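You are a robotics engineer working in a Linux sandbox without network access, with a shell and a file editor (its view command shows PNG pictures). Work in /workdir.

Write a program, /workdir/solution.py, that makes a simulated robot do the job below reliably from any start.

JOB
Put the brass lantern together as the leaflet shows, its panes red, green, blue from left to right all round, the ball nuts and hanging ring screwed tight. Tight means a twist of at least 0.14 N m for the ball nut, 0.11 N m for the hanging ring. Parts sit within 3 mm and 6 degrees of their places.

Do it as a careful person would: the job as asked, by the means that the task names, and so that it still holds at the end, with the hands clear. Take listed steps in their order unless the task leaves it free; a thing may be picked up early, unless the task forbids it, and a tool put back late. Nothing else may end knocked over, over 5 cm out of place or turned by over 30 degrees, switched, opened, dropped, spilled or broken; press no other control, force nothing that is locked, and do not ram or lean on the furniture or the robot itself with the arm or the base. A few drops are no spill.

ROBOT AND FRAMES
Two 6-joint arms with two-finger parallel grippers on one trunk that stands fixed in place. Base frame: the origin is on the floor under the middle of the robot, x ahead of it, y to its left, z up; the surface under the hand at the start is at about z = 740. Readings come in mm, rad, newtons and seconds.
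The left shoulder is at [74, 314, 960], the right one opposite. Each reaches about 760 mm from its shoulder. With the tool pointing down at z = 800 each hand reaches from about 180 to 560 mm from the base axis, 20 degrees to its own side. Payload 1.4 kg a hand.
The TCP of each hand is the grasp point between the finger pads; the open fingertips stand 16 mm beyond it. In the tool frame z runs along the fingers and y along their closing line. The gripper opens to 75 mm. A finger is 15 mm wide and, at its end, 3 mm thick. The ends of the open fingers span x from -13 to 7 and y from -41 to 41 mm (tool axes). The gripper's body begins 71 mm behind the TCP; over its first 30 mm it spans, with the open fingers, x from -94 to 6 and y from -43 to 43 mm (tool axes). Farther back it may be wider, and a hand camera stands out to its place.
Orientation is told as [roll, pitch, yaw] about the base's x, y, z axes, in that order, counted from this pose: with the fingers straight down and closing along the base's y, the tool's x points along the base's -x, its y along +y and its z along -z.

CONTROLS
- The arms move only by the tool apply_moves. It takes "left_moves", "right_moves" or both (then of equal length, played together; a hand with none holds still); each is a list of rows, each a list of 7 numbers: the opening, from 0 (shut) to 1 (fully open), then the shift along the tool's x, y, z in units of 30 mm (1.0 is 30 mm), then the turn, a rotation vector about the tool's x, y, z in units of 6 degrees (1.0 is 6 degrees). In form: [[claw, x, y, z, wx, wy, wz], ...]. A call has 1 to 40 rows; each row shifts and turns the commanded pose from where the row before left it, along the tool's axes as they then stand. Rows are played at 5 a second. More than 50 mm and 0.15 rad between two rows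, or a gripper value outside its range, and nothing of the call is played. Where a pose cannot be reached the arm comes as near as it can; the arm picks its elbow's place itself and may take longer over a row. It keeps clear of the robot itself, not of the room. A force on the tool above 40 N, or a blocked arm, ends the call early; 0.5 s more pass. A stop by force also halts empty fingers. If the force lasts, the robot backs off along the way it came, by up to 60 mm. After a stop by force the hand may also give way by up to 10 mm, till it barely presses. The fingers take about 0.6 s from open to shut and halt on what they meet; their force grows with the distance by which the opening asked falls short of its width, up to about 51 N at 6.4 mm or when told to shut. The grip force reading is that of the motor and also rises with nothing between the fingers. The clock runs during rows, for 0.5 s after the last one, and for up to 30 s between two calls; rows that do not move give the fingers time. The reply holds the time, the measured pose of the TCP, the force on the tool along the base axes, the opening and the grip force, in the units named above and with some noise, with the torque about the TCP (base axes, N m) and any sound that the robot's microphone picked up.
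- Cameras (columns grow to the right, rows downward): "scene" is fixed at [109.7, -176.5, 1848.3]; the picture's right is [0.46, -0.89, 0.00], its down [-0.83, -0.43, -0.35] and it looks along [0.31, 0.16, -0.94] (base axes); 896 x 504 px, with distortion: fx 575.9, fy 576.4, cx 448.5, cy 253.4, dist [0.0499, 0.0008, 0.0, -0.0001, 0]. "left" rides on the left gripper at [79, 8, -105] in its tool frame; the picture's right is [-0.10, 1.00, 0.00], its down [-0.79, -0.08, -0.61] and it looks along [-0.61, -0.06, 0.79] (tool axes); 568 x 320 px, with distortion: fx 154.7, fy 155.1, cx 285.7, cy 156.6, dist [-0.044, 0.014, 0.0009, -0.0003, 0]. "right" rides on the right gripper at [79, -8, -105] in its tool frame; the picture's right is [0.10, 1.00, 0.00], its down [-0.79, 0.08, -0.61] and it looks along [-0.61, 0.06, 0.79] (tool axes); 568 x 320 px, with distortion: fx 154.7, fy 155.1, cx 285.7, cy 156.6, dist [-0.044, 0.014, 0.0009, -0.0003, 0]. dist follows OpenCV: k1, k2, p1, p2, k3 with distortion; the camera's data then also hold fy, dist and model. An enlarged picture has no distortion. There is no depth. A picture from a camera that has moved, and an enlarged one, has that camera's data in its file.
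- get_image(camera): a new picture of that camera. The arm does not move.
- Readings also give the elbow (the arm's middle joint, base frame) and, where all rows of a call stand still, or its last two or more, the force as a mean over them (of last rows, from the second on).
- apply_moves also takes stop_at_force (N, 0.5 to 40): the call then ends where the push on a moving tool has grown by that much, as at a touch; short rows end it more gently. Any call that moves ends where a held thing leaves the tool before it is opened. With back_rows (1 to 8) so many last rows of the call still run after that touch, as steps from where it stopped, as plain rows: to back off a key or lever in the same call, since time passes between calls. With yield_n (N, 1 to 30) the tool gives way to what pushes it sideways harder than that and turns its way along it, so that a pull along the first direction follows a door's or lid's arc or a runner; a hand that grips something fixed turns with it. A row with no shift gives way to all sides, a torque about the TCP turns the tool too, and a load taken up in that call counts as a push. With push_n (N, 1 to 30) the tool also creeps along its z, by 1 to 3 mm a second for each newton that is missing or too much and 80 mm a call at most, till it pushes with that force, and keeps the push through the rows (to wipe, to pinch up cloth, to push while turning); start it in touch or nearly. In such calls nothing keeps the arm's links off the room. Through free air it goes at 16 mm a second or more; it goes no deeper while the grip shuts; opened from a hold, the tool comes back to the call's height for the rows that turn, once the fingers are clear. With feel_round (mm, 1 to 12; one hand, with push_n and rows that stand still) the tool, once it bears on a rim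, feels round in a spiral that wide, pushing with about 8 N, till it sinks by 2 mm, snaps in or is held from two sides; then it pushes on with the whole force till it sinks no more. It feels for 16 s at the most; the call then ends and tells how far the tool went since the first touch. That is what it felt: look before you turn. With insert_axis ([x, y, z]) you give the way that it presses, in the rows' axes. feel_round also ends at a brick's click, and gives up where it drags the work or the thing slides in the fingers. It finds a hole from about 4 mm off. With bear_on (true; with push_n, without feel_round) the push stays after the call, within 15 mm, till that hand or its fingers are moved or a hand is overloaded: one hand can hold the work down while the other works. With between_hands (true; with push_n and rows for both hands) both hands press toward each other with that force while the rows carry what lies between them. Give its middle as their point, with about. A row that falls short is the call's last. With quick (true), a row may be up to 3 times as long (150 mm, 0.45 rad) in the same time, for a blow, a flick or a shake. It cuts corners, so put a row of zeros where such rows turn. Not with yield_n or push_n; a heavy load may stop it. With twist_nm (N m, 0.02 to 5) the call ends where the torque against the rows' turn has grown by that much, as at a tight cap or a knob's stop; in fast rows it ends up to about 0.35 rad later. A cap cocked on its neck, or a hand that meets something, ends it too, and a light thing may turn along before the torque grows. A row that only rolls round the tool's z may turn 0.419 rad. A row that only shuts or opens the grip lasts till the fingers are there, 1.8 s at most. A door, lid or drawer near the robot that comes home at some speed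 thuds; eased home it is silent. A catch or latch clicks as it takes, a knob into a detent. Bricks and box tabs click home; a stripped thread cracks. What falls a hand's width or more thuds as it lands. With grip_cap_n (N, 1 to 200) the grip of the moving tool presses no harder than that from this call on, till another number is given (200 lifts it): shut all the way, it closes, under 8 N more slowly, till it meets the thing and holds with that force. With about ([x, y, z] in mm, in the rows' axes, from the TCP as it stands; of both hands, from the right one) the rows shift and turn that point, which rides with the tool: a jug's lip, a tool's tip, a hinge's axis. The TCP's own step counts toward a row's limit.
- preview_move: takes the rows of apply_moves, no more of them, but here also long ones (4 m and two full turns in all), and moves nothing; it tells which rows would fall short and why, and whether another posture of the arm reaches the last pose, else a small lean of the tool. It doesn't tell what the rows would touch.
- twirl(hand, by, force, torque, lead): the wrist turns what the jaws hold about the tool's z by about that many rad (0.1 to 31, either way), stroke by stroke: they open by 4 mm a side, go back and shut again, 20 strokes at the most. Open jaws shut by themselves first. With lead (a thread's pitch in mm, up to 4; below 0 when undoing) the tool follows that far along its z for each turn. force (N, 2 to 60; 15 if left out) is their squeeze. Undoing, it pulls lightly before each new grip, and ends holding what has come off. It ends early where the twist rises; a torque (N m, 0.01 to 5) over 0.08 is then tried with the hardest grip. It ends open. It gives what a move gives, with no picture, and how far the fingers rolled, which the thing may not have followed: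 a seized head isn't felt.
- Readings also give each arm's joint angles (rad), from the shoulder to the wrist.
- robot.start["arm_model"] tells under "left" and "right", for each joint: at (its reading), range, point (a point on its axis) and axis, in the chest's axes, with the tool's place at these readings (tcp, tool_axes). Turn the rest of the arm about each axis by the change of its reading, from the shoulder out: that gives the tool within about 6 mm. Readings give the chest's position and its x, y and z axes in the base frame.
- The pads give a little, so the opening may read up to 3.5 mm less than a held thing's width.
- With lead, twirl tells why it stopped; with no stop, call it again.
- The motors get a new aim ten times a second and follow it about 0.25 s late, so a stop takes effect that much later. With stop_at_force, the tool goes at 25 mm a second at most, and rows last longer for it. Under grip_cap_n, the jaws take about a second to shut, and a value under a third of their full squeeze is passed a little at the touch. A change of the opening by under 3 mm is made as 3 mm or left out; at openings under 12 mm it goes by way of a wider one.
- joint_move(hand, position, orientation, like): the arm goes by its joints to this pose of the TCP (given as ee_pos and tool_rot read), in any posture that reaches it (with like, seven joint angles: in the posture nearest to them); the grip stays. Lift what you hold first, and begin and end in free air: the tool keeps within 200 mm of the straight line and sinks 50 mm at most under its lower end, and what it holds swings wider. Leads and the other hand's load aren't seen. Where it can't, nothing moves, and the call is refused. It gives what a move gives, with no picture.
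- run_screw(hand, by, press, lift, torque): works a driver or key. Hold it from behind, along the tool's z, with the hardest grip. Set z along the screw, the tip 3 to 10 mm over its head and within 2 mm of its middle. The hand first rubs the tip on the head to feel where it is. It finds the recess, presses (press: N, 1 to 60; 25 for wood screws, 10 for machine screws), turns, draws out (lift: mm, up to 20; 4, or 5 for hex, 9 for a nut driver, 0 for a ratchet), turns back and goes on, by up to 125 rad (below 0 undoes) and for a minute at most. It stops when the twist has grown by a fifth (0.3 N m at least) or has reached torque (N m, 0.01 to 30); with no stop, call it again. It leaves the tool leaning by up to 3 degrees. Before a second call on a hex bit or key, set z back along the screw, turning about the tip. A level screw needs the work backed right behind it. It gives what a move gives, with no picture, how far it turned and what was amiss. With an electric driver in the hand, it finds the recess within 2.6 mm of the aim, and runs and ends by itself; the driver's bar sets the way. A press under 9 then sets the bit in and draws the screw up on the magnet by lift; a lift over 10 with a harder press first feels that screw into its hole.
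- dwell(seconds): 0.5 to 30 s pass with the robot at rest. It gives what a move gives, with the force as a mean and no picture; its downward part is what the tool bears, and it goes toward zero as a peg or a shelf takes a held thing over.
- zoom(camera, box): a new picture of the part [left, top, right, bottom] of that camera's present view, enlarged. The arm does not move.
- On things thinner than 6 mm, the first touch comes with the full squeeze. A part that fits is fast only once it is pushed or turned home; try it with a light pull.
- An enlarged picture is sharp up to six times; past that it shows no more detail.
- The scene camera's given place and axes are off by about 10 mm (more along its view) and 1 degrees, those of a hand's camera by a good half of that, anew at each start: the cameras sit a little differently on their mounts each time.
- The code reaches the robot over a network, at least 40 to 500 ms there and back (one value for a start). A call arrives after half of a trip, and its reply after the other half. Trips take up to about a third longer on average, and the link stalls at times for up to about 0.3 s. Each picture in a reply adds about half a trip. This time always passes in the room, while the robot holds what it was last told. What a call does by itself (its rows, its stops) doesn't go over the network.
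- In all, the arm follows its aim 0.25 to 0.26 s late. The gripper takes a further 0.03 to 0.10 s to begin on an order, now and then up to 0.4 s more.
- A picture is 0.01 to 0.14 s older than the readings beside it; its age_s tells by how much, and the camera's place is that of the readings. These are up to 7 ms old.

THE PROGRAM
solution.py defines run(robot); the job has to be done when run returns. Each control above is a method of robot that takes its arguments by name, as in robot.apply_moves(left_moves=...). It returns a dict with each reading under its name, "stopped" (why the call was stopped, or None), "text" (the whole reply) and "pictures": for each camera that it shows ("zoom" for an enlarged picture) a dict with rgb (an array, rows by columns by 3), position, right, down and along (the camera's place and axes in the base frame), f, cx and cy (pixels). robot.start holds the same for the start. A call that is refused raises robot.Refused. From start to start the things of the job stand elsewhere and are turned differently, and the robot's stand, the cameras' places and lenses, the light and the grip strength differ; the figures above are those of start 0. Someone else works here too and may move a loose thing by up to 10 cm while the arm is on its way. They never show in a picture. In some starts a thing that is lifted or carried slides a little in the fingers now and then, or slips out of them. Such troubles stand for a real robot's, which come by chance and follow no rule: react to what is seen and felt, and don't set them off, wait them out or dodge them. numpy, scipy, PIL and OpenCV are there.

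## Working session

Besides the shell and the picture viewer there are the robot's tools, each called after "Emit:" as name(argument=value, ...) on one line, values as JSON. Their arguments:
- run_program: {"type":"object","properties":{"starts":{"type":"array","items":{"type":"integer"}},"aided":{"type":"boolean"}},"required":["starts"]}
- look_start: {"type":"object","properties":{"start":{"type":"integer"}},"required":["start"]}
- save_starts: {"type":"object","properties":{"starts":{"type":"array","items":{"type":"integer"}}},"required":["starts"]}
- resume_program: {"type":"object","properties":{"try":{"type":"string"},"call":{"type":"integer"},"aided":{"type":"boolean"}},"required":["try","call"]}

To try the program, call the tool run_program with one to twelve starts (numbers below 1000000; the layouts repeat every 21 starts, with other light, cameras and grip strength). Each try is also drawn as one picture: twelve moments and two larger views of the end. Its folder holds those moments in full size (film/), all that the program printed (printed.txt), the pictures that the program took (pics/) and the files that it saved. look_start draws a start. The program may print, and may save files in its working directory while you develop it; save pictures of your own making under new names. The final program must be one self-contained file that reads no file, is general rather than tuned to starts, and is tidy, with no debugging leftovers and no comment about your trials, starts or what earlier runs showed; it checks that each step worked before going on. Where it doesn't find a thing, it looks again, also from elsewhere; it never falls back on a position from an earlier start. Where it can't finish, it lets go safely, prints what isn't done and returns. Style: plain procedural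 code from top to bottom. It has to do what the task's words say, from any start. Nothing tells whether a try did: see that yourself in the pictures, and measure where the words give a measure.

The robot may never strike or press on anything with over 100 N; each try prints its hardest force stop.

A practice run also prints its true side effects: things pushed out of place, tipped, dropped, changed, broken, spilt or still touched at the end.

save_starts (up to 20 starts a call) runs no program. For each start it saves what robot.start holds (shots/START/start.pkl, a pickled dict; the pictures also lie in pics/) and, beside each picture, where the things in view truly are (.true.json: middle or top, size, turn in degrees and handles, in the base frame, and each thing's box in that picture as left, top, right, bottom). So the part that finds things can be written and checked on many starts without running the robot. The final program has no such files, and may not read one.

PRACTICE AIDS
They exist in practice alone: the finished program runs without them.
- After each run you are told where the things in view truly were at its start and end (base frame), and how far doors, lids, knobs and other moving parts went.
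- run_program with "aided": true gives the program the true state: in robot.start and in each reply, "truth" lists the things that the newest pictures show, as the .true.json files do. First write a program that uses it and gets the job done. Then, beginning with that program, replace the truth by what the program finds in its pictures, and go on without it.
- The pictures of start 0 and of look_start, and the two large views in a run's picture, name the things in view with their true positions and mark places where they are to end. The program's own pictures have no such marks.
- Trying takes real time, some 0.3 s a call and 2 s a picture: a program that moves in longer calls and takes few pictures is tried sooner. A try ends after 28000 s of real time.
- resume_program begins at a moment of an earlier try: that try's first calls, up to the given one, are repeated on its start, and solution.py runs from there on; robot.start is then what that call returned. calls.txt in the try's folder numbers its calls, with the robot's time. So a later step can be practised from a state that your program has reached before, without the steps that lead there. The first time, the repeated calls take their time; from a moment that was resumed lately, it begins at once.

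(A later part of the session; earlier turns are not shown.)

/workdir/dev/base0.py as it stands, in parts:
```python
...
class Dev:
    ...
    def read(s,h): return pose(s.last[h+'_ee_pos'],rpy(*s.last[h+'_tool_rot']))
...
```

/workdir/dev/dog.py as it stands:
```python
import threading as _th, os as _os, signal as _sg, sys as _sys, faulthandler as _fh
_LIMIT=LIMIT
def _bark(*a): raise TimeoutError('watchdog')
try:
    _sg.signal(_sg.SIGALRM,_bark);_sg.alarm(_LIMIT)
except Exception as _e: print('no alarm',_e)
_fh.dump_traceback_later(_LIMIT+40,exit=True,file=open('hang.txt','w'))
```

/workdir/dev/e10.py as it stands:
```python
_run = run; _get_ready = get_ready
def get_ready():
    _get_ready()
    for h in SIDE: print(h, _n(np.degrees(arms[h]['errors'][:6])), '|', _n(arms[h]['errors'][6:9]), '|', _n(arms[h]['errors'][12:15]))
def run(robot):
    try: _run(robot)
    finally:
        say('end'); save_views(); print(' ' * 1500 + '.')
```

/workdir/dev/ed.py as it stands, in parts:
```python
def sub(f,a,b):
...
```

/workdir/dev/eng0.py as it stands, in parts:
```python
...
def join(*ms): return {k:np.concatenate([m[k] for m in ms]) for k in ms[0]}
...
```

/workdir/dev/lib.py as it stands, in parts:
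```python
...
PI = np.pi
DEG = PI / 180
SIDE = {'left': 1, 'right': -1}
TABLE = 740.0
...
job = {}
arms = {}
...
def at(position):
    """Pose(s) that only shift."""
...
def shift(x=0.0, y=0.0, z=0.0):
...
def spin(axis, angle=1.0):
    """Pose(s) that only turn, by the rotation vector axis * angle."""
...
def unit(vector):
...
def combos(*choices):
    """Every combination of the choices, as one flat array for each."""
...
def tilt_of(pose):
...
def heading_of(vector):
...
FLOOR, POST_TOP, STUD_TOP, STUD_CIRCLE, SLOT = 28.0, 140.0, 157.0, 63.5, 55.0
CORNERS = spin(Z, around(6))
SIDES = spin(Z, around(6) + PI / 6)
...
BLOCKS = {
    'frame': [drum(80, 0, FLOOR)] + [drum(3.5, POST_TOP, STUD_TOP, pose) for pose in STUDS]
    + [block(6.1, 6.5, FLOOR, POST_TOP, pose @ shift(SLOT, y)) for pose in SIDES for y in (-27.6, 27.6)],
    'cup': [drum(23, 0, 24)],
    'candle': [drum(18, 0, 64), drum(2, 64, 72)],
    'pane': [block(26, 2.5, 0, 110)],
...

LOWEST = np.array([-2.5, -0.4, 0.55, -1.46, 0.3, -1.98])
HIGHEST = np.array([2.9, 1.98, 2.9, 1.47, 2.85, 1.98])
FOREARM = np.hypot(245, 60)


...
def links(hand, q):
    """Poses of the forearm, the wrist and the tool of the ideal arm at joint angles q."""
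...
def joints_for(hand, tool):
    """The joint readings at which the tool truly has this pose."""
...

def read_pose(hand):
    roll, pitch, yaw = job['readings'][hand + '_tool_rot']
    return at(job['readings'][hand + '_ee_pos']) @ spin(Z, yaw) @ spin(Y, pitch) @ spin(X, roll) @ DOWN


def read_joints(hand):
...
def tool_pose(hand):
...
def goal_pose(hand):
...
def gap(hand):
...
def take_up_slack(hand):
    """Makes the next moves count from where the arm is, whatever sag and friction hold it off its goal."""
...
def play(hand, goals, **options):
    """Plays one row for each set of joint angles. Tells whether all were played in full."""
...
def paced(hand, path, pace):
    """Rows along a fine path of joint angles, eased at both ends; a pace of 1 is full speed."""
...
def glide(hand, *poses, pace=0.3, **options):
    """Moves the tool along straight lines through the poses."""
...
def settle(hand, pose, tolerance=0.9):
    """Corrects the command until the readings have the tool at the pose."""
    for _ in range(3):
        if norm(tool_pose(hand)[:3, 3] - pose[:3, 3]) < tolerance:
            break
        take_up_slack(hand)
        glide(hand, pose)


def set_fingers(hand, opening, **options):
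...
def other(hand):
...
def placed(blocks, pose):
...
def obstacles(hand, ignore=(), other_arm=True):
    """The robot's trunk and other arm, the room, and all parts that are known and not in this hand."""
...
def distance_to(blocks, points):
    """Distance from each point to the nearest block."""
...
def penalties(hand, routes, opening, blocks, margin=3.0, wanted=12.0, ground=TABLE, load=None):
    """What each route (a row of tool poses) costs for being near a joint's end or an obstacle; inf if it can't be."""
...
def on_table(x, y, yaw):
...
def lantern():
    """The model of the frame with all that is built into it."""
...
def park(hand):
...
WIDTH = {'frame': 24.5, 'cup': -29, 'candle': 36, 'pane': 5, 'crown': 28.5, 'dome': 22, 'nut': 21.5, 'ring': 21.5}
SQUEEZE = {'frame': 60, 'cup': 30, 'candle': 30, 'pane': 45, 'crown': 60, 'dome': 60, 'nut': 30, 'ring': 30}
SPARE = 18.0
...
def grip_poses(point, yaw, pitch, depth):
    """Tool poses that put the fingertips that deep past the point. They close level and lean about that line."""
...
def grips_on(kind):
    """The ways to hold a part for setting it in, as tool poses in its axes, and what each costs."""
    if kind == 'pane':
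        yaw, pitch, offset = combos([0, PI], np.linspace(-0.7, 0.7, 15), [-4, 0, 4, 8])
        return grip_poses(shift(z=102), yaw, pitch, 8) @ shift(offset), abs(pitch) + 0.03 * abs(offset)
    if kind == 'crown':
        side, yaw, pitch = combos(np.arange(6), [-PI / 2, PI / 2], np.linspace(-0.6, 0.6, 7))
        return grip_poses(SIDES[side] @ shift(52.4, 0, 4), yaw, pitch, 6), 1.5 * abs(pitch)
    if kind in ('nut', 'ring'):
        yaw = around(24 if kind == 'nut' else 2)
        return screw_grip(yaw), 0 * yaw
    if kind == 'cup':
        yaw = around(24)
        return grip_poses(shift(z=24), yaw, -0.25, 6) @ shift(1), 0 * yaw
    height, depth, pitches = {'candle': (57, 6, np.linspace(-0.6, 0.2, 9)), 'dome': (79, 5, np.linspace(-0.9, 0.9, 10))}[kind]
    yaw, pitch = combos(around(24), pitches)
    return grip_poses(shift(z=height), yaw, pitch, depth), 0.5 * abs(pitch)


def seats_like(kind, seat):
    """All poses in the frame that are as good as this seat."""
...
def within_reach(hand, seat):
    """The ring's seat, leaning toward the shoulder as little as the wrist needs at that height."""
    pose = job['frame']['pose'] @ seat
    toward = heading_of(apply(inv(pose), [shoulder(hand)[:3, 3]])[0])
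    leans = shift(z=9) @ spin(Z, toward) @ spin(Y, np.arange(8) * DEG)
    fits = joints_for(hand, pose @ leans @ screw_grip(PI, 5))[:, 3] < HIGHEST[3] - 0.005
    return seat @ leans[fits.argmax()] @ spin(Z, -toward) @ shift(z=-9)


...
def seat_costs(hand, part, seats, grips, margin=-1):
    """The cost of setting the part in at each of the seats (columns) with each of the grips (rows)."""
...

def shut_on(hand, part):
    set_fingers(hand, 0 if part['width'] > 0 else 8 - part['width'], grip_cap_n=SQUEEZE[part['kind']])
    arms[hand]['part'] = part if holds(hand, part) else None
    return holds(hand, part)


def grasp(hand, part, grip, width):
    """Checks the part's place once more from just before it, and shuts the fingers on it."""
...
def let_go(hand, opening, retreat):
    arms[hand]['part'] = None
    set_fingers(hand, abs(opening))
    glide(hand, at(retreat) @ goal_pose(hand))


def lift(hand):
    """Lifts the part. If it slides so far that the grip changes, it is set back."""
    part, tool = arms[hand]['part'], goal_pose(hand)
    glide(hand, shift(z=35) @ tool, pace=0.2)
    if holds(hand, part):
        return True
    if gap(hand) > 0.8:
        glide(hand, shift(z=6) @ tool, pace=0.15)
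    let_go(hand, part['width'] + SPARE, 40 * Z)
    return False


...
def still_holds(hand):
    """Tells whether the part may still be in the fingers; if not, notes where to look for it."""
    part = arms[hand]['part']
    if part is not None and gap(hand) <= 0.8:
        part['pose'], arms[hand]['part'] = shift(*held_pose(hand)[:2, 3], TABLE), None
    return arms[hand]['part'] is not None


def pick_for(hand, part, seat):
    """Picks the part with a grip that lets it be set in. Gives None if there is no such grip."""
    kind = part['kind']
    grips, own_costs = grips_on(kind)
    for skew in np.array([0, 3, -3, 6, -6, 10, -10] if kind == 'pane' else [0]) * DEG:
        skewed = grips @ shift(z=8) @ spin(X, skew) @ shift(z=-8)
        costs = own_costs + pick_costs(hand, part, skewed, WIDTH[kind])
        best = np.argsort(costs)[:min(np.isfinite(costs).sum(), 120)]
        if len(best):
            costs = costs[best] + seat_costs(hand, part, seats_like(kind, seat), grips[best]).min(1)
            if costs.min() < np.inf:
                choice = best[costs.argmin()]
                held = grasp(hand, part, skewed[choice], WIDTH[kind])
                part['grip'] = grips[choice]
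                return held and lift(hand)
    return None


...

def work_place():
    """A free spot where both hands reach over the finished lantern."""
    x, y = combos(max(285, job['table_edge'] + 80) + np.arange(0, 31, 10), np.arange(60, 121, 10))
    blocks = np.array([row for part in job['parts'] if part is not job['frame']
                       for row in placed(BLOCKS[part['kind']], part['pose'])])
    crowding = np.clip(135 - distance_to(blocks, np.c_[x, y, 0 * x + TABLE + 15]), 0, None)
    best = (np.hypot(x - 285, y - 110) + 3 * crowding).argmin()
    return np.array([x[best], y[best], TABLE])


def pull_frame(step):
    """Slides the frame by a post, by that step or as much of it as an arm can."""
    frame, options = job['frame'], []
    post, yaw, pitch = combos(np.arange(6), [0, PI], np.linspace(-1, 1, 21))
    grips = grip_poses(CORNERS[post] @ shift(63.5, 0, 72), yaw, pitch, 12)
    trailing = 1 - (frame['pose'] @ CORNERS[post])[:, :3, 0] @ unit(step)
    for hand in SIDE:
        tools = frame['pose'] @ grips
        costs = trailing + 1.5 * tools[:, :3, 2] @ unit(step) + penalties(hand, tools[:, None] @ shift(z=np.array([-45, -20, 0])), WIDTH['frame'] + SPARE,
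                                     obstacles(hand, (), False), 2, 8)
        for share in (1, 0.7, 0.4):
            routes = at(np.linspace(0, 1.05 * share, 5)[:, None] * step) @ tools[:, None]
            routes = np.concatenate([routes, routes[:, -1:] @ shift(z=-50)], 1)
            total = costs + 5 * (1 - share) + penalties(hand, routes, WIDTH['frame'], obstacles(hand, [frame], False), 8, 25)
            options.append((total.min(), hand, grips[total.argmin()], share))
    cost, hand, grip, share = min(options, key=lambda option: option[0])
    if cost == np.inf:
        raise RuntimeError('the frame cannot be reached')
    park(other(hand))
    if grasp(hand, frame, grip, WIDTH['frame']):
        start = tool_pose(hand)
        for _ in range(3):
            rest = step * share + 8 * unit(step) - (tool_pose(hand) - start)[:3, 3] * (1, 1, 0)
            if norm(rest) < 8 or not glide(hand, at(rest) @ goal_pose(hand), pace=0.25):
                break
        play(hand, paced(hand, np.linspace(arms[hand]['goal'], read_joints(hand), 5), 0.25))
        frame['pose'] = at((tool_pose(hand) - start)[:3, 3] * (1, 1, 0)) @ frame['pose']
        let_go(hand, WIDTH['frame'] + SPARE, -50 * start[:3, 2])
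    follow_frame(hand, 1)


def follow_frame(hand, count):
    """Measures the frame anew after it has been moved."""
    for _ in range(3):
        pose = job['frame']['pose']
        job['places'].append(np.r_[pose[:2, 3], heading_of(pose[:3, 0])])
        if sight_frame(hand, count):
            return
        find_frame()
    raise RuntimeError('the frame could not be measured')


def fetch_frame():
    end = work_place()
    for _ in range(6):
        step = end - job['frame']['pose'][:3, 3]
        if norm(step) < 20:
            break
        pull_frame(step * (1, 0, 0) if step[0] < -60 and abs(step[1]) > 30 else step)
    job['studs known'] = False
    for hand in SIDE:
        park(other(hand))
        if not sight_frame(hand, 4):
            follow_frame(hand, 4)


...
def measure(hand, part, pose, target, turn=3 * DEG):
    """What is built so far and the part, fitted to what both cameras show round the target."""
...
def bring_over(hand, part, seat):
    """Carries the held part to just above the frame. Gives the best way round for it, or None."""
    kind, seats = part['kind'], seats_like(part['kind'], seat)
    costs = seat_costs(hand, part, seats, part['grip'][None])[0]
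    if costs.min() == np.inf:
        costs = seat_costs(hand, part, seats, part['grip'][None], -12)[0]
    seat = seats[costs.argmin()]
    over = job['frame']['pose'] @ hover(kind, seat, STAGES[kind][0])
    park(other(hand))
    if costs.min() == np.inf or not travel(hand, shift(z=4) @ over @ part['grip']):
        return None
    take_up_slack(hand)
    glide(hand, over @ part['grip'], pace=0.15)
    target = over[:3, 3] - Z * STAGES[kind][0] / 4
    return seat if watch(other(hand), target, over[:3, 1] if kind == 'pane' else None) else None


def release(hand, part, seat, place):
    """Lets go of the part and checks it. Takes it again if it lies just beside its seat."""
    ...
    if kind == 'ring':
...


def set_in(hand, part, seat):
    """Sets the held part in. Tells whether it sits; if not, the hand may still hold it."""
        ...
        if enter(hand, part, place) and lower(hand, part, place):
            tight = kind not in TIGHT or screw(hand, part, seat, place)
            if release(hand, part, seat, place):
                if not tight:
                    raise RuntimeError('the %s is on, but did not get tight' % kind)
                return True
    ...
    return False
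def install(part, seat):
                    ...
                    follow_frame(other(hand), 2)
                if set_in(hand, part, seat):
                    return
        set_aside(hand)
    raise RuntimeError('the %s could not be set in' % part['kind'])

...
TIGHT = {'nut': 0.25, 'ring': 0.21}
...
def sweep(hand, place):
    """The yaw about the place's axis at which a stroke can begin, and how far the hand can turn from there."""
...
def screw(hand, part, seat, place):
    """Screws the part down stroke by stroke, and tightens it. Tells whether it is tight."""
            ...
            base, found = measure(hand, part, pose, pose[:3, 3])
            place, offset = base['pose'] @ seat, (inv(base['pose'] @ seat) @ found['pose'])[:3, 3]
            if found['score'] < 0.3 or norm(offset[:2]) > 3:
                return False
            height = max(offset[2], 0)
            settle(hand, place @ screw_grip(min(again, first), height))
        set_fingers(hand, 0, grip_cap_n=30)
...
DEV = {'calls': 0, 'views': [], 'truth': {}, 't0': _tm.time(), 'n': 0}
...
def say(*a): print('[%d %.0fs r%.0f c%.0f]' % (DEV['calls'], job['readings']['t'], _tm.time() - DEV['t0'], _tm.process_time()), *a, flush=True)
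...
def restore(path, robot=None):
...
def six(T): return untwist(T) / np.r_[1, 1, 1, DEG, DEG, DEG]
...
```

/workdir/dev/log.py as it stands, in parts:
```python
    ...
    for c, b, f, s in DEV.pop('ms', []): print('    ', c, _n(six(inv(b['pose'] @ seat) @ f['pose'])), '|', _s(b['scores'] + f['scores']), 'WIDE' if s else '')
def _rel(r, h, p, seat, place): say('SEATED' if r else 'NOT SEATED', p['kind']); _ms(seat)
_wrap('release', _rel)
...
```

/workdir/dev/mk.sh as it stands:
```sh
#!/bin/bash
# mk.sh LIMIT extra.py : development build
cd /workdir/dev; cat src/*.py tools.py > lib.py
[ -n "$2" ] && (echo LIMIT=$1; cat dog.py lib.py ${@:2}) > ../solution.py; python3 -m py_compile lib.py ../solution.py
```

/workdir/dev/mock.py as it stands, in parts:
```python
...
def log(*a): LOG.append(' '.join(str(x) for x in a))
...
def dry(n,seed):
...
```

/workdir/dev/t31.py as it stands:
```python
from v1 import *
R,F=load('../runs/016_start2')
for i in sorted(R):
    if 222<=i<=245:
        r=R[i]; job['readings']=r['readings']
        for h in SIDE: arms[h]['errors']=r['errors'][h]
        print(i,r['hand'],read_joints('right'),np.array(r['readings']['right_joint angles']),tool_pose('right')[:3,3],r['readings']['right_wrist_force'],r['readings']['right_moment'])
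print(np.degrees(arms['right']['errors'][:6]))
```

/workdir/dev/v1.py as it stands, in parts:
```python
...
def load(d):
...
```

```bash
cd /workdir/dev; cat >> t31.py <<'E'
r=R[233]; job['readings']=r['readings']
T=tool_pose('right')
for s in (0,.25,.5,.75,1): print(s,joints_for('right',shift(8*s,14*s,20*s)@T))
print(T)
import re
print(open('../runs/016_start2/calls.txt').read().split('\n')[224:250])
E
python3 t31.py | tail -12; grep -n "LOWEST" -r /workdir/dev/*.py | grep -v "^/workdir/dev/lib" | head; cat e11.py
```

```text
245 right [1.02 0.87 0.82 1.33 1.59 0.07] [1.02 0.87 0.   0.82 1.33 1.59 0.07] [291.18  99.79 914.75] [-6.5, -8.9, -3.4] [0.06, -0.06, 0.0]
[ 0.49  0.06  0.41 -2.74 -0.74 -0.44]
0 [1.02 0.9  0.77 1.35 1.59 0.07]
0.25 [1.02 0.93 0.68 1.4  1.59 0.07]
0.5 [1.02 0.99 0.56 1.46 1.59 0.07]
0.75 [1.02 1.07 0.36 1.57 1.59 0.07]
1 [1.02 1.13 0.23 1.64 1.59 0.07]
[[ -0.55  -0.83   0.1  293.93]
 [ -0.81   0.56   0.14 105.58]
 [ -0.17  -0.    -0.99 917.68]
 [  0.     0.     0.     1.  ]]
['225 493.5 s apply_moves', '226 494.6 s apply_moves', '227 499.9 s apply_moves', '228 502.0 s apply_moves', '229 506.1 s apply_moves', '230 506.4 s zoom', '231 506.9 s zoom', '232 509.1 s apply_moves', '233 509.4 s zoom', '234 509.9 s zoom', '235 512.0 s apply_moves', '236 512.3 s zoom', '237 512.8 s zoom', '238 514.8 s apply_moves', '239 515.1 s zoom', '240 515.6 s zoom', '241 517.7 s apply_moves', '242 518.0 s zoom', '243 518.5 s zoom', '244 520.7 s apply_moves', '245 521.0 s zoom', '246 521.5 s zoom', '247 523.6 s apply_moves', '248 526.1 s apply_moves', '249 528.2 s apply_moves', '250 528.5 s zoom']
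_grips_on = grips_on; DEV['cup'] = (9, -1)
def grips_on(kind):
    if kind != 'cup': return _grips_on(kind)
    yaw = around(24); return grip_poses(shift(z=24), yaw, -0.25, DEV['cup'][0]) @ shift(DEV['cup'][1]), 0 * yaw
def in_hand(hand, part):
    T = held_pose(hand); c = (T @ shift(z=12))[:3, 3]
    views = [snap(e, c, 45) for e in (hand, other(hand))]
    b = loose_body('cup', T, 4., 6 * DEG); fit(views, [b], (8, 6, 4, 3, 2, 1.4, 1, 1), [.01, 2.])
    P = inv(tool_pose(hand)) @ b['pose'] @ shift(z=24)
    return 'gap %.1f rim %s pitch %.1f roll %.1f sc %s' % (gap(hand), _n(P[:3, 3]), np.degrees(np.arcsin(P[0, 2])), np.degrees(np.arcsin(P[1, 2])), _s(b['scores']))
def cup_trials(variants):
    part = parts_of('cup')[0]; hand = 'right'; _holds = holds
    for depth, xoff, cmd in variants:
        DEV['cup'] = depth, xoff; WIDTH['cup'] = 8 - cmd
        locate(hand, part); grips, own = grips_on('cup'); costs = pick_costs(hand, part, grips, -29)
        costs += seat_costs(hand, part, seats_like('cup', shift(z=FLOOR)), grips).min(1)
        globals()['holds'] = lambda h, p: True
        ok = grasp(hand, part, grips[costs.argmin()], 8 - cmd); globals()['holds'] = _holds
        if not ok: continue
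        tool = goal_pose(hand); out = ['z-lag %.1f gap %.1f' % (tool_pose(hand)[2, 3] - (part['pose'] @ part['grip'])[2, 3], gap(hand))]
        glide(hand, shift(z=22) @ tool, pace=.2)
        watch('left', held_pose(hand)[:3, 3]); out.append(in_hand(hand, part))
        glide(hand, shift(0, 0, 45) @ tool, shift(0, 0, 22) @ tool, shift(-12, 0, 22) @ tool, shift(z=22) @ tool, pace=.9); out.append('then %.1f' % gap(hand))
        glide(hand, shift(z=2) @ tool, pace=.15); let_go(hand, 11, 45 * Z)
        say('CUP', depth, xoff, cmd, ' | '.join(out))
    WIDTH['cup'] = -29; DEV['cup'] = (9, -1)
def assemble():
    V = [(6, 1, 37), (9, -1, 37), (12, -1, 37), (12, -1, 32), (15, -1, 34), (9, -1, 34)]
    try:
        cup_trials([V[(DEV['start'] + k) % 6] for k in range(4)]); install_next('cup', shift(z=FLOOR))
    except RuntimeError as e: say('cup trouble', e); set_aside('right')
    install_next('crown', shift(z=POST_TOP)); install_next('dome', shift(z=POST_TOP))
    install_next('ring', within_reach('left', shift(z=POST_TOP + 86)))
```

```bash
cd /workdir/dev; python3 - <<'E'
import pickle,glob
d=pickle.load(open('../shots/0/start.pkl','rb'))
for j in d['arm_model']['right']['joints'] if 'joints' in d['arm_model']['right'] else d['arm_model']['right'].items(): print(j)
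from lib import *
# lowest elbow angle ever read
for f in sorted(glob.glob('../runs/01[3-6]*/views.pkl')):
    V=pickle.load(open(f,'rb'))
    Q=np.array([[np.delete(v['readings'][h+'_joint angles'],2) for h in SIDE] for v in V])
    print(f[8:-10],Q[:,0].min(0),Q[:,1].min(0))
E
```

```text
('at', [-0.37856, 0.09774, 0.0, 1.71548, 1.32279, 1.57882, -0.37594])
('range', [[-2.58309, 3.01942], [-1.53589, 2.05949], [0.0, 0.0], [0.03491, 3.05433], [-1.53589, 1.53589], [0.03491, 3.10669], [-2.05949, 2.05949]])
('point', [[60.0, -300.0, -40.9], [78.6, -307.4, 0.0], [78.6, -307.4, 0.0], [102.5, -316.9, 262.7], [336.9, -410.1, 262.2], [374.0, -424.9, 188.4], [337.4, -410.6, 152.9]])
('axis', [[0.0, 0.0, 1.0], [0.3696, 0.9292, 0.0], [0.0, 0.0, 0.0], [0.3696, 0.9292, 0.0], [0.3696, 0.9292, 0.0], [-0.9292, 0.3695, -0.0056], [0.0023, -0.0095, -1.0]])
('slides', [False, False, False, False, False, False, False])
('tcp', [293.7, -411.7, 21.8])
('tool_axes', [[-1.0, 0.0026, -0.0023], [0.0026, 1.0, -0.0095], [0.0023, -0.0095, -1.0]])
013_start5 [-0.82  0.18  0.98  0.55  0.83 -0.5 ] [-0.46 -0.11  1.85  0.36  1.12 -0.5 ]
014_start0 [-1.21 -0.39  0.77 -0.36  0.42 -1.8 ] [-0.46 -0.27  0.8  -1.25  0.38 -1.82]
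014_start2 [-1.08 -0.38  0.65 -0.07  0.63 -1.89] [-0.99 -0.17  0.78 -1.02  0.39 -1.83]
015_start2 [-1.09 -0.28  0.65 -0.2   0.43 -1.89] [-0.97 -0.16  0.88 -1.33  0.57 -1.86]
015_start24 [-1.04 -0.27  0.74 -0.58  0.47 -1.85] [-0.92 -0.28  0.79 -1.07  0.47 -1.81]
016_start2 [-1.26 -0.25  0.65 -0.2   0.43 -1.95] [-0.75 -0.16  0.67 -1.2   0.47 -1.7 ]
016_start24 [-1.09 -0.3   0.69 -0.57  0.3  -1.8 ] [-0.55 -0.17  0.7  -0.24  0.41 -1.97]
016_start28 [-0.6  -0.27  0.7  -0.28  0.54 -1.95] [-0.45 -0.14  0.71 -1.31  0.37 -1.66]
016_start29 [-0.98 -0.36  0.83 -0.46  0.4  -1.83] [-0.46 -0.28  0.72 -1.24  0.47 -1.72]
016_start31 [-1.09 -0.27  0.81 -0.51  0.47 -1.5 ] [-0.47 -0.28  0.88 -1.3   0.47 -1.71]
016_start35 [-0.59 -0.21  0.72 -0.36  0.45 -1.54] [-0.86 -0.22  0.83 -0.74  0.43 -1.88]
016_start36 [-1.13 -0.36  0.81 -0.51  0.44 -1.87] [-0.48 -0.25  0.86 -1.09  0.42 -1.77]
```

```bash
cd /workdir/dev; cat mock.py; cat > t32.py <<'E'
"""cost of each step against the frame's place"""
from lib import *
import lib,sys
restore('../runs/016_start35/cp_1cup.pkl')
LOWEST[2]=0.72
for h in SIDE: arms[h]['errors']=np.zeros(18)
job['room']=[]; frame=job['frame']
def cost(hand,kind,seat):
    g,own=grips_on(kind); part={'kind':kind}
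    return (own+seat_costs(hand,part,seats_like(kind,seat),g).min(1)).min()
for x in (270,290,310,330):
  for y in (20,50,80,110):
    out=[]
    for yaw in (0,20,40):
        frame['pose']=on_table(x,y,yaw*DEG); job['parts']=[frame]
        c=[cost('right','cup',shift(z=FLOOR)),cost('right','candle',shift(z=FLOOR+3))]
        c.append(max(cost('left','pane',SIDES[i]@shift(SLOT,0,FLOOR)@spin(Z,PI/2)) for i in range(6)))
        c.append(cost('right','crown',shift(z=POST_TOP)))
        c.append(max(cost('left','nut',CORNERS[i]@shift(STUD_CIRCLE,0,POST_TOP+8)) for i in range(6)))
        c.append(min(sweep('left',frame['pose']@CORNERS[i]@shift(STUD_CIRCLE,0,POST_TOP+8))[1] if np.isfinite(c[-1]) else 0 for i in range(6)))
        c.append(cost('right','dome',shift(z=POST_TOP)))
        s=within_reach('left',shift(z=POST_TOP+86)); c+= [cost('left','ring',s),tilt_of(s)/DEG]
        out.append(c)
    print(x,y,'cup candle pane crown nut span dome ring lean',np.max(out,0).round(1),flush=True)
E
time python3 t32.py
```

```text
"""planning-only dry run: ideal arm with errors, vision replaced by the truth"""
import sys,json,glob,pickle,time,traceback
import lib
from lib import *
class Bot:
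    def __init__(s,start):
        s.start=start; s.r={k:v for k,v in start.items() if k not in('pictures','arm_model')}; s.r.update(text='',stopped=None); s.pose={}
    def apply_moves(s,left_moves=None,right_moves=None,**o):
        for h,m in (('left',left_moves),('right',right_moves)):
            if m:
                job['readings']=s.r; T=read_pose(h)
                for row in m:
                    assert norm(row[1:4])*30<=50 and norm(row[4:])*6*DEG<=(.45 if o.get('quick') else .15),row
                    T=T@twist(np.array(row[1:])*np.repeat([30,6*DEG],3))
                s.r=dict(s.r); s.r[h+'_ee_pos']=T[:3,3]; s.r[h+'_tool_rot']=Rotation.from_matrix((T@inv(DOWN))[:3,:3]).as_euler('xyz')
                s.r[h+'_grip_width']=(m[-1][0]*75 or W['w']) if W['w']>0 or abs(m[-1][0]*75+W['w']-8)>.1 else -W['w']; s.r[h+'_moment']=[0,0,.35]; s.r['t']+=len(m)*.2+.7
        return s.r
    def twirl(s,**o): return s.r
W={'w':0}
def truth(n):
    T={}
    for f in glob.glob(f'../shots/{n}/pics/*.true.json'):
        d=json.load(open(f)); d=d if isinstance(d,list) else d['things']
        for t in d: T[(t['name'],tuple(t['centre']))]=t
    return list(T.values())
def fake_fit(views,bodies,*a,**k):
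    for b in bodies:b['score']=.6;b['scores']=[.6,.6];b['pose']=b['pose'].copy()
_grasp=lib.grasp
def grasp(hand,part,grip,width):
    if part['kind']=='pane' and abs(grip[2,1])>.01: log('skew%.0f'%(grip[2,1]/DEG))
    W['w']=width; part['kind']=='ring' and log('w%d/%.0f'%(width,abs((part['pose']@grip)[2,1])/DEG)); r=_grasp(hand,part,grip,width)
    if not r: log('GRASP-FAIL',part['kind'])
    return r
LOG=[]
def log(*a): LOG.append(' '.join(str(x) for x in a))
def wrap(name):
    f=getattr(lib,name)
    def g(*a,**k):
        r=f(*a,**k)
        if r is False or (r is None and name in('bring_over','plan')): log(name+'-FAIL',a[0],W.get('kind'))
        elif name in('stand_up',): log('up%.0f'%(tilt_of(a[1]['pose'])/DEG))
        elif name=='pull_frame': log('pull',job['frame']['pose'][:2,3].round())
        return r
    setattr(lib,name,g)
for n in('stand_up','take_viewpoint','bring_over','pull_frame','plan'): wrap(n)
def match(views,part,*a,**k):
    P=part['pose']
    if part['kind']=='ring' and P[0,3]<480 and tilt_of(P)>1 and P[2,3]<770: P=shift(*middle_of(part)[:2])@grounded('ring',spin(Z,heading_of(P[:3,2]))@spin(Y,103*DEG)@spin(Z,PI/2),TABLE)
    if 0.05<tilt_of(P)<0.6 and P[2,3]<748 : P=shift(*P[:2,3],TABLE)@spin(Z,heading_of(P[:3,0]))
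    return {'pose':P,'score':.6}
lib.fit=fake_fit; lib.snap=lambda *a:{}; lib.others_masked=lambda v,p:v; lib.match=match; lib.grasp=grasp; lib.shift_to_edges=lambda *a:np.zeros(3)
lib.sight_frame=lambda h,c:lib.take_viewpoint(h,middle_of(job['frame']),280,unit(shoulder(h)[:3,3]-middle_of(job['frame']))+Z*.6,.6)
_inst=lib.install
def inst(part,seat):
    W['kind']=part['kind']; log('|'+part['kind'][:2])
    try:_inst(part,seat)
    except RuntimeError as e:
        log('ERROR',e,middle_of(part).round()); part['seat']=seat
        for h in SIDE: arms[h]['part']=None
lib.install=inst
import os
if os.environ.get('ONLY'):
    _in=lib.install_next
    def in2(kind,seat,colour=None):
        if kind in os.environ['ONLY']: return _in(kind,seat,colour)
        next(p for p in parts_of(kind,colour) if 'seat' not in p)['seat']=seat
    lib.install_next=in2
def dry(n,seed):
    rnd=np.random.default_rng(seed+100*n); st=pickle.load(open(f'../shots/{n}/start.pkl','rb')); job.clear(); LOG.clear()
    set_up(Bot(st)); t0=time.time()
    for h in SIDE: arms[h]['errors']=rnd.normal(size=18)*ERROR_SIZES*.4; arms[h]['errors'][3]=rnd.choice([-4.5,-2,2,4.5])*DEG
    T=truth(n); cols=['red','green','red','blue','green','blue']; inv_={v:k for k,v in NAMES.items()}
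    T.sort(key=lambda t:(t['name']!='lantern frame',t['centre'][0],t['centre'][1]))
    for t in T:
        k=inv_.get(t['name'])
        if not k: continue
        R=spin(Z,rnd.uniform(0,2*PI))@spin(Y,t['tilt']*DEG)@spin(Z,PI/2) if t['tilt']>3 else spin(Z,t['yaw']*DEG)
        P=at(t['centre'])@R@shift(z=-HEIGHT[k]/2)
        if k=='ring' and t['tilt']>3 and seed%2: P=P@spin(Z,rnd.uniform(-.6,.6))
        if k=='frame': job['frame']['pose']=on_table(*t['centre'][:2],t['yaw']*DEG); job['parts'].append(job['frame'])
        else: job['parts'].append(dict(kind=k,colour=cols.pop(0) if k=='pane' else 'brass',pose=P))
    try:
        job['room']=[]
        for h in SIDE: park(h)
        map_room(); fetch_frame(); assemble()
    except Exception: log(traceback.format_exc()[-600:])
    print(n,'q4',[round(arms[h]['errors'][3]/DEG) for h in SIDE],' '.join(LOG),'sim %.0f cpu %.0f'%(job['readings']['t'],time.time()-t0),flush=True)
if __name__=='__main__':
    for n in sys.argv[2:]: dry(int(n),int(sys.argv[1]))
270 20 cup candle pane crown nut span dome ring lean [0.  0.1 inf 0.  0.1 4.1 0.1 0.4 3. ]
270 50 cup candle pane crown nut span dome ring lean [0.  0.1 inf 0.  0.1 4.1 0.1 0.4 1. ]
270 80 cup candle pane crown nut span dome ring lean [0.  0.1 1.  0.  0.1 4.1 0.1 0.4 0. ]
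270 110 cup candle pane crown nut span dome ring lean [0.  0.1 0.7 0.1 0.1 4.1 0.2 0.4 0. ]
290 20 cup candle pane crown nut span dome ring lean [0.  0.1 inf 0.  0.1 4.1 0.1 0.4 4. ]
290 50 cup candle pane crown nut span dome ring lean [0.  0.1 inf 0.  0.1 4.1 0.1 0.4 2. ]
290 80 cup candle pane crown nut span dome ring lean [0.  0.1 1.4 0.  0.1 4.1 0.2 0.5 0. ]
290 110 cup candle pane crown nut span dome ring lean [0.  0.2 0.7 0.3 0.1 4.1 0.2 0.4 0. ]
310 20 cup candle pane crown nut span dome ring lean [0.  0.1 inf 0.  0.2 4.1 0.1 0.3 5. ]
310 50 cup candle pane crown nut span dome ring lean [0.  0.1 inf 0.  0.1 4.1 0.1 0.4 3. ]
310 80 cup candle pane crown nut span dome ring lean [0.  0.1 1.8 0.  0.1 4.1 0.2 0.5 1. ]
310 110 cup candle pane crown nut span dome ring lean [0.3 0.2 1.2 0.3 0.1 4.1 0.2 0.5 0. ]
330 20 cup candle pane crown nut span dome ring lean [0.  0.1 inf 0.  0.3 1.3 0.1 0.3 6. ]
330 50 cup candle pane crown nut span dome ring lean [0.  0.1 inf 0.  0.2 4.1 0.2 0.4 4. ]
330 80 cup candle pane crown nut span dome ring lean [0.  0.1 2.5 0.1 0.1 4.1 0.2 0.4 3. ]
330 110 cup candle pane crown nut span dome ring lean [inf 0.2 2.2 0.3 0.1 4.1 0.2 0.5 1. ]
real	0m12.209s
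user	0m17.712s
sys	0m0.409s
```

```bash
cd /workdir/dev; cp -r src src_016; cat > /tmp/p.py <<'E'
from ed import sub
sub(3,"LOWEST = np.array([-2.5, -0.4, 0.55,","LOWEST = np.array([-2.5, -0.4, 0.7,")
sub(3,"FOREARM = np.hypot(245, 60)\n","STIFFNESS = np.array([80, 80, 80, 10, 10, 10]) * 1000.0\nFOREARM = np.hypot(245, 60)\n")
sub(3,'''def read_pose(hand):''','''def lead(hand, q, force):
    """How far the command has to lie beyond the joint angles q for the tool to push with this force."""
    places = links(hand, q + 0.001 * np.eye(7, 6))[2][:, :3, 3]
    return (places[:6] - places[6]) / 0.001 @ force / STIFFNESS


def read_pose(hand):''')
sub(7,"'frame': 60, 'cup': 30,","'frame': 200, 'cup': 200,")
sub(7,"yaw, -0.25, 6) @ shift(1), 0 * yaw","yaw, -0.25, 11) @ shift(-1), 0 * yaw")
sub(7,"else 8 - part['width'], grip","else 6 - part['width'], grip")
sub(7,'''    set_fingers(hand, abs(opening))
    glide(''','''    for _ in range(3):
        set_fingers(hand, abs(opening), grip_cap_n=200)
        if abs(gap(hand) - arms[hand]['opening']) < 3:
            break
    glide(''')
sub(7,'''def shut_on(hand, part):''','''def is_empty(hand):
    return abs(gap(hand) - arms[hand]['opening']) < 0.8


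def shut_on(hand, part):''')
sub(7,"    if gap(hand) > 0.8:\n","    if not is_empty(hand):\n")
sub(7,"if part is not None and gap(hand) <= 0.8:","if part is not None and is_empty(hand):")
sub(7,'''def pick_for(hand, part, seat):''','''def varied(part, costs):
    """The costs, jumbled the more the more often the part has been tried."""
    return costs + 0.4 * part.get('tries', 0) * job['random'].random(len(costs))


def pick_for(hand, part, seat):''')
sub(7,"costs = costs[best] + seat_costs(hand, part, seats_like(kind, seat), grips[best]).min(1)","costs = varied(part, costs[best]) + seat_costs(hand, part, seats_like(kind, seat), grips[best]).min(1)")
sub(8,"    seat = seats[costs.argmin()]\n","    seat = seats[varied(part, costs).argmin()]\n")
sub(8,'''                if set_in(hand, part, seat):
                    return
''','''                if set_in(hand, part, seat):
                    return
                part['tries'] = part.get('tries', 0) + 1
''')
s=open('src/70_grip.py').read()
a=s.index("def work_place():"); b=s.index("def follow_frame(")
s=s[:a]+'''def work_place():
    """A free spot where both hands reach over the finished lantern."""
    x, y = combos(max(280, job['table_edge'] + 80) + np.arange(0, 21, 5), np.arange(85, 111, 5))
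    blocks = np.array([row for part in job['parts'] if part is not job['frame']
                       for row in placed(BLOCKS[part['kind']], part['pose'])])
    crowding = np.clip(135 - distance_to(blocks, np.c_[x, y, 0 * x + TABLE + 15]), 0, None)
    best = (np.hypot(x - 280, y - 100) + 3 * crowding).argmin()
    return np.array([x[best], y[best], TABLE])


def pull_choices(hand, step):
    """The best grip on a post for pulling the frame by the step, and by shares of it, with their costs."""
    frame, choices = job['frame'], []
    post, height, yaw, pitch = combos(np.arange(6), [85, 105, 125], [0, PI], np.linspace(-0.8, 0.8, 17))
    grips = grip_poses(CORNERS[post] @ shift(63.5, 0, height), yaw, pitch, 12)
    tools = frame['pose'] @ grips
    trailing = 1 - (frame['pose'] @ CORNERS[post])[:, :3, 0] @ unit(step)
    digging = np.clip(unit(tools[:, :3, :3] @ (44, 0, 200)) @ unit(step) + 0.35, 0, None)
    costs = 2 * trailing + 4 * digging + 0.5 * abs(pitch) + 0.004 * height
    costs += penalties(hand, tools[:, None] @ shift(z=np.array([-45, -20, 0])), WIDTH['frame'] + SPARE,
                       obstacles(hand, (), False), 3, 9)
    for share in (1, 0.7, 0.4):
        routes = at(np.linspace(0, share, 5)[:, None] * step) @ tools[:, None]
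        routes = np.concatenate([routes[:, :1] @ shift(z=-45), routes, routes[:, -1:] @ shift(z=-50)], 1)
        total = costs + 6 * (1 - share) + penalties(hand, routes, WIDTH['frame'], obstacles(hand, [frame], False), 15, 35)
        choices.append((total.min(), hand, grips[total.argmin()], share))
    return choices


def drag(hand, step):
    """Drags the held frame. The soft joints are led by the force that it takes, and by a lift that eases it."""
    take_up_slack(hand)
    start, count, force = tool_pose(hand), int(norm(step) / 45) + 1, 4 * unit(step) + 7 * Z
    for stage in range(count + 4):
        pose = at(min(stage / count, 1) * step) @ start
        q = joints_for(hand, pose)
        if not play(hand, paced(hand, np.linspace(arms[hand]['goal'], q + lead(hand, q, force), 10), 0.2)):
            break
        lag = (pose - tool_pose(hand))[:3, 3] * (1, 1, 0)
        if norm(lag) > 60 or (stage >= count and norm(lag) < 5):
            break
        force += np.clip(0.12 * lag, -2, 2)
    play(hand, paced(hand, np.linspace(arms[hand]['goal'], read_joints(hand), 5), 0.2))
    job['frame']['pose'] = at((tool_pose(hand) - start)[:3, 3] * (1, 1, 0)) @ job['frame']['pose']


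def pull_frame(step):
    """Slides the frame by a post, by that step or as much of it as an arm can."""
    cost, hand, grip, share = min(pull_choices('left', step) + pull_choices('right', step), key=lambda choice: choice[0])
    if cost == np.inf:
        raise RuntimeError('the frame cannot be reached')
    park(other(hand))
    if grasp(hand, job['frame'], grip, WIDTH['frame']):
        drag(hand, share * step)
        let_go(hand, WIDTH['frame'] + SPARE, -50 * goal_pose(hand)[:3, 2])
    follow_frame(hand, 1)


'''+s[b:]
s=s.replace('''        if norm(step) < 20:
            break
        pull_frame(step * (1, 0, 0) if step[0] < -60 and abs(step[1]) > 30 else step)''','''        if norm(step) < 14:
            break
        pull_frame((step + 20 * X) * (1, 0, 0) if step[0] < -60 and abs(step[1]) > 30 else step)''')
open('src/70_grip.py','w').write(s)
sub(9,'''            place, offset = base['pose'] @ seat, (inv(base['pose'] @ seat) @ found['pose'])[:3, 3]
            if found['score'] < 0.3 or norm(offset[:2]) > 3:
                return False
            height = max(offset[2], 0)
''','''            offset = (inv(base['pose'] @ seat) @ found['pose'])[:3, 3]
            if min(base['score'], found['score']) > 0.3 and norm(offset[:2]) < 3:
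                place, height = base['pose'] @ seat, max(offset[2], 0)
''')
sub(8,'''def release(hand, part, seat, place):''','''def release(hand, part, seat, place, tight):''')
sub(8,'''    pose = job['frame']['pose'] @ seat
    base, found = measure(''','''    if tight:
        part['seat'] = seat
        return True
    pose = job['frame']['pose'] @ seat
    base, found = measure(''')
sub(8,'''            tight = kind not in TIGHT or screw(hand, part, seat, place)
            if release(hand, part, seat, place):
                if not tight:
''','''            tight = kind in TIGHT and screw(hand, part, seat, place)
            if release(hand, part, seat, place, tight):
                if kind in TIGHT and not tight:
''')
E
PYTHONPATH=.:$PYTHONPATH python3 /tmp/p.py; sed -i 's/def _rel(r, h, p, seat, place)/def _rel(r, h, p, seat, place, *a)/' log.py; bash mk.sh
sed -i 's/abs(m\[-1\]\[0\]\*75+W\[.w.\]-8)/abs(m[-1][0]*75+W["w"]-6)/' mock.py
cat > t33.py <<'E'
import mock,lib,sys
from lib import *
lib.assemble=mock.assemble=lambda:None
lib.lead=lambda *a:0
_g=lib.grasp
def g(h,p,grip,w):
    T=p['pose']@grip; mock.log(h[0],'z%.0f p%.0f'%(grip[2,3],180-tilt_of(T)/DEG),'cam' if grip[2,0]>0 else 'body', 'post%.0f'%(heading_of((T-p['pose'])[:3,3])/DEG)); return _g(h,p,grip,w)
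lib.grasp=g
for n in range(20): mock.dry(n,int(sys.argv[1]))
E
python3 t33.py 0
```

```text
0 q4 [-4, -2] l z128 p29 body post150 pull [300.  30.] l z88 p34 body post90 pull [280. 100.] sim 65 cpu 4
1 q4 [-4, 4] l z128 p29 body post150 pull [300.  30.] l z88 p34 body post90 pull [280. 100.] sim 67 cpu 4
2 q4 [-4, 2] r z109 p17 body post-150 pull [300. -70.] l z88 p34 body post90 pull [280. 100.] sim 69 cpu 4
3 q4 [2, -2] r z128 p29 body post-150 pull [300. -20.] l z88 p34 body post90 pull [280. 100.] sim 68 cpu 4
4 q4 [-4, 4] r z128 p29 body post-150 pull [300. -20.] l z88 p34 body post90 pull [280. 100.] sim 67 cpu 4
5 q4 [-2, -2] r z128 p29 body post-150 pull [300. -20.] l z88 p34 body post90 pull [280. 100.] sim 69 cpu 4
6 q4 [4, 2] r z129 p11 cam post150 pull [300. -20.] l z88 p34 body post90 pull [280. 100.] sim 73 cpu 5
7 q4 [2, -4] l z129 p17 body post-150 pull [280. 100.] sim 43 cpu 2
8 q4 [4, -2] l z108 p29 body post150 pull [300.  30.] l z88 p34 body post90 pull [280. 100.] sim 65 cpu 4
9 q4 [4, -4] l z128 p29 body post150 pull [300.  30.] l z88 p34 body post90 pull [280. 100.] sim 66 cpu 4
10 q4 [4, 2] l z108 p23 body post159 pull [320. -67.] l z88 p34 body post99 pull [300. 100.] sim 69 cpu 4
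11 q4 [-4, 2] r z109 p11 body post-150 pull [300. -70.] l z88 p34 body post90 pull [280. 100.] sim 70 cpu 4
12 q4 [-4, -4] r z128 p23 body post150 pull [ 300. -120.] l z88 p34 body post90 pull [280. 100.] sim 74 cpu 4
13 q4 [2, -2] l z128 p29 body post152 pull [300.  14.] l z88 p34 body post92 pull [280. 100.] sim 64 cpu 4
14 q4 [2, -2] l z108 p23 body post150 pull [300. -70.] l z88 p34 body post90 pull [280. 100.] sim 72 cpu 5
15 q4 [-4, -4] r z109 p11 body post-150 pull [300. -70.] l z88 p34 body post90 pull [280. 100.] sim 69 cpu 3
16 q4 [-4, 4] r z128 p29 body post-150 pull [300. -20.] l z88 p34 body post90 pull [280. 100.] sim 66 cpu 4
17 q4 [-2, 4] l z128 p34 body post150 pull [300. -20.] l z88 p34 body post90 pull [280. 100.] sim 69 cpu 4
18 q4 [4, 2] l z128 p29 body post150 pull [300.  30.] l z88 p34 body post90 pull [280. 100.] sim 66 cpu 4
19 q4 [-2, 4] r z128 p23 body post150 pull [ 300. -120.] l z88 p34 body post90 pull [280. 100.] sim 74 cpu 4
```

```bash
cd /workdir/dev; cat >> log.py <<'E'
_lead = lead
def lead(h, q, f):
    DEV.setdefault('dr', []).append('F%s W%s' % (f.round().astype(int).tolist(), np.round(job['readings'][h + '_wrist_force']).astype(int).tolist())); return _lead(h, q, f)
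_drag = drag
def drag(h, step):
    s = tool_pose(h); _drag(h, step); say('drag', step.round(), 'went', (tool_pose(h) - s)[:3, 3].round(), 'turn', six(inv(s) @ tool_pose(h))[3:].round(), ' '.join(DEV.pop('dr')).replace(' ', '').replace('F', ' F'))
E
bash mk.sh 3500 log.py e10.py
```

```text
(no output)
```

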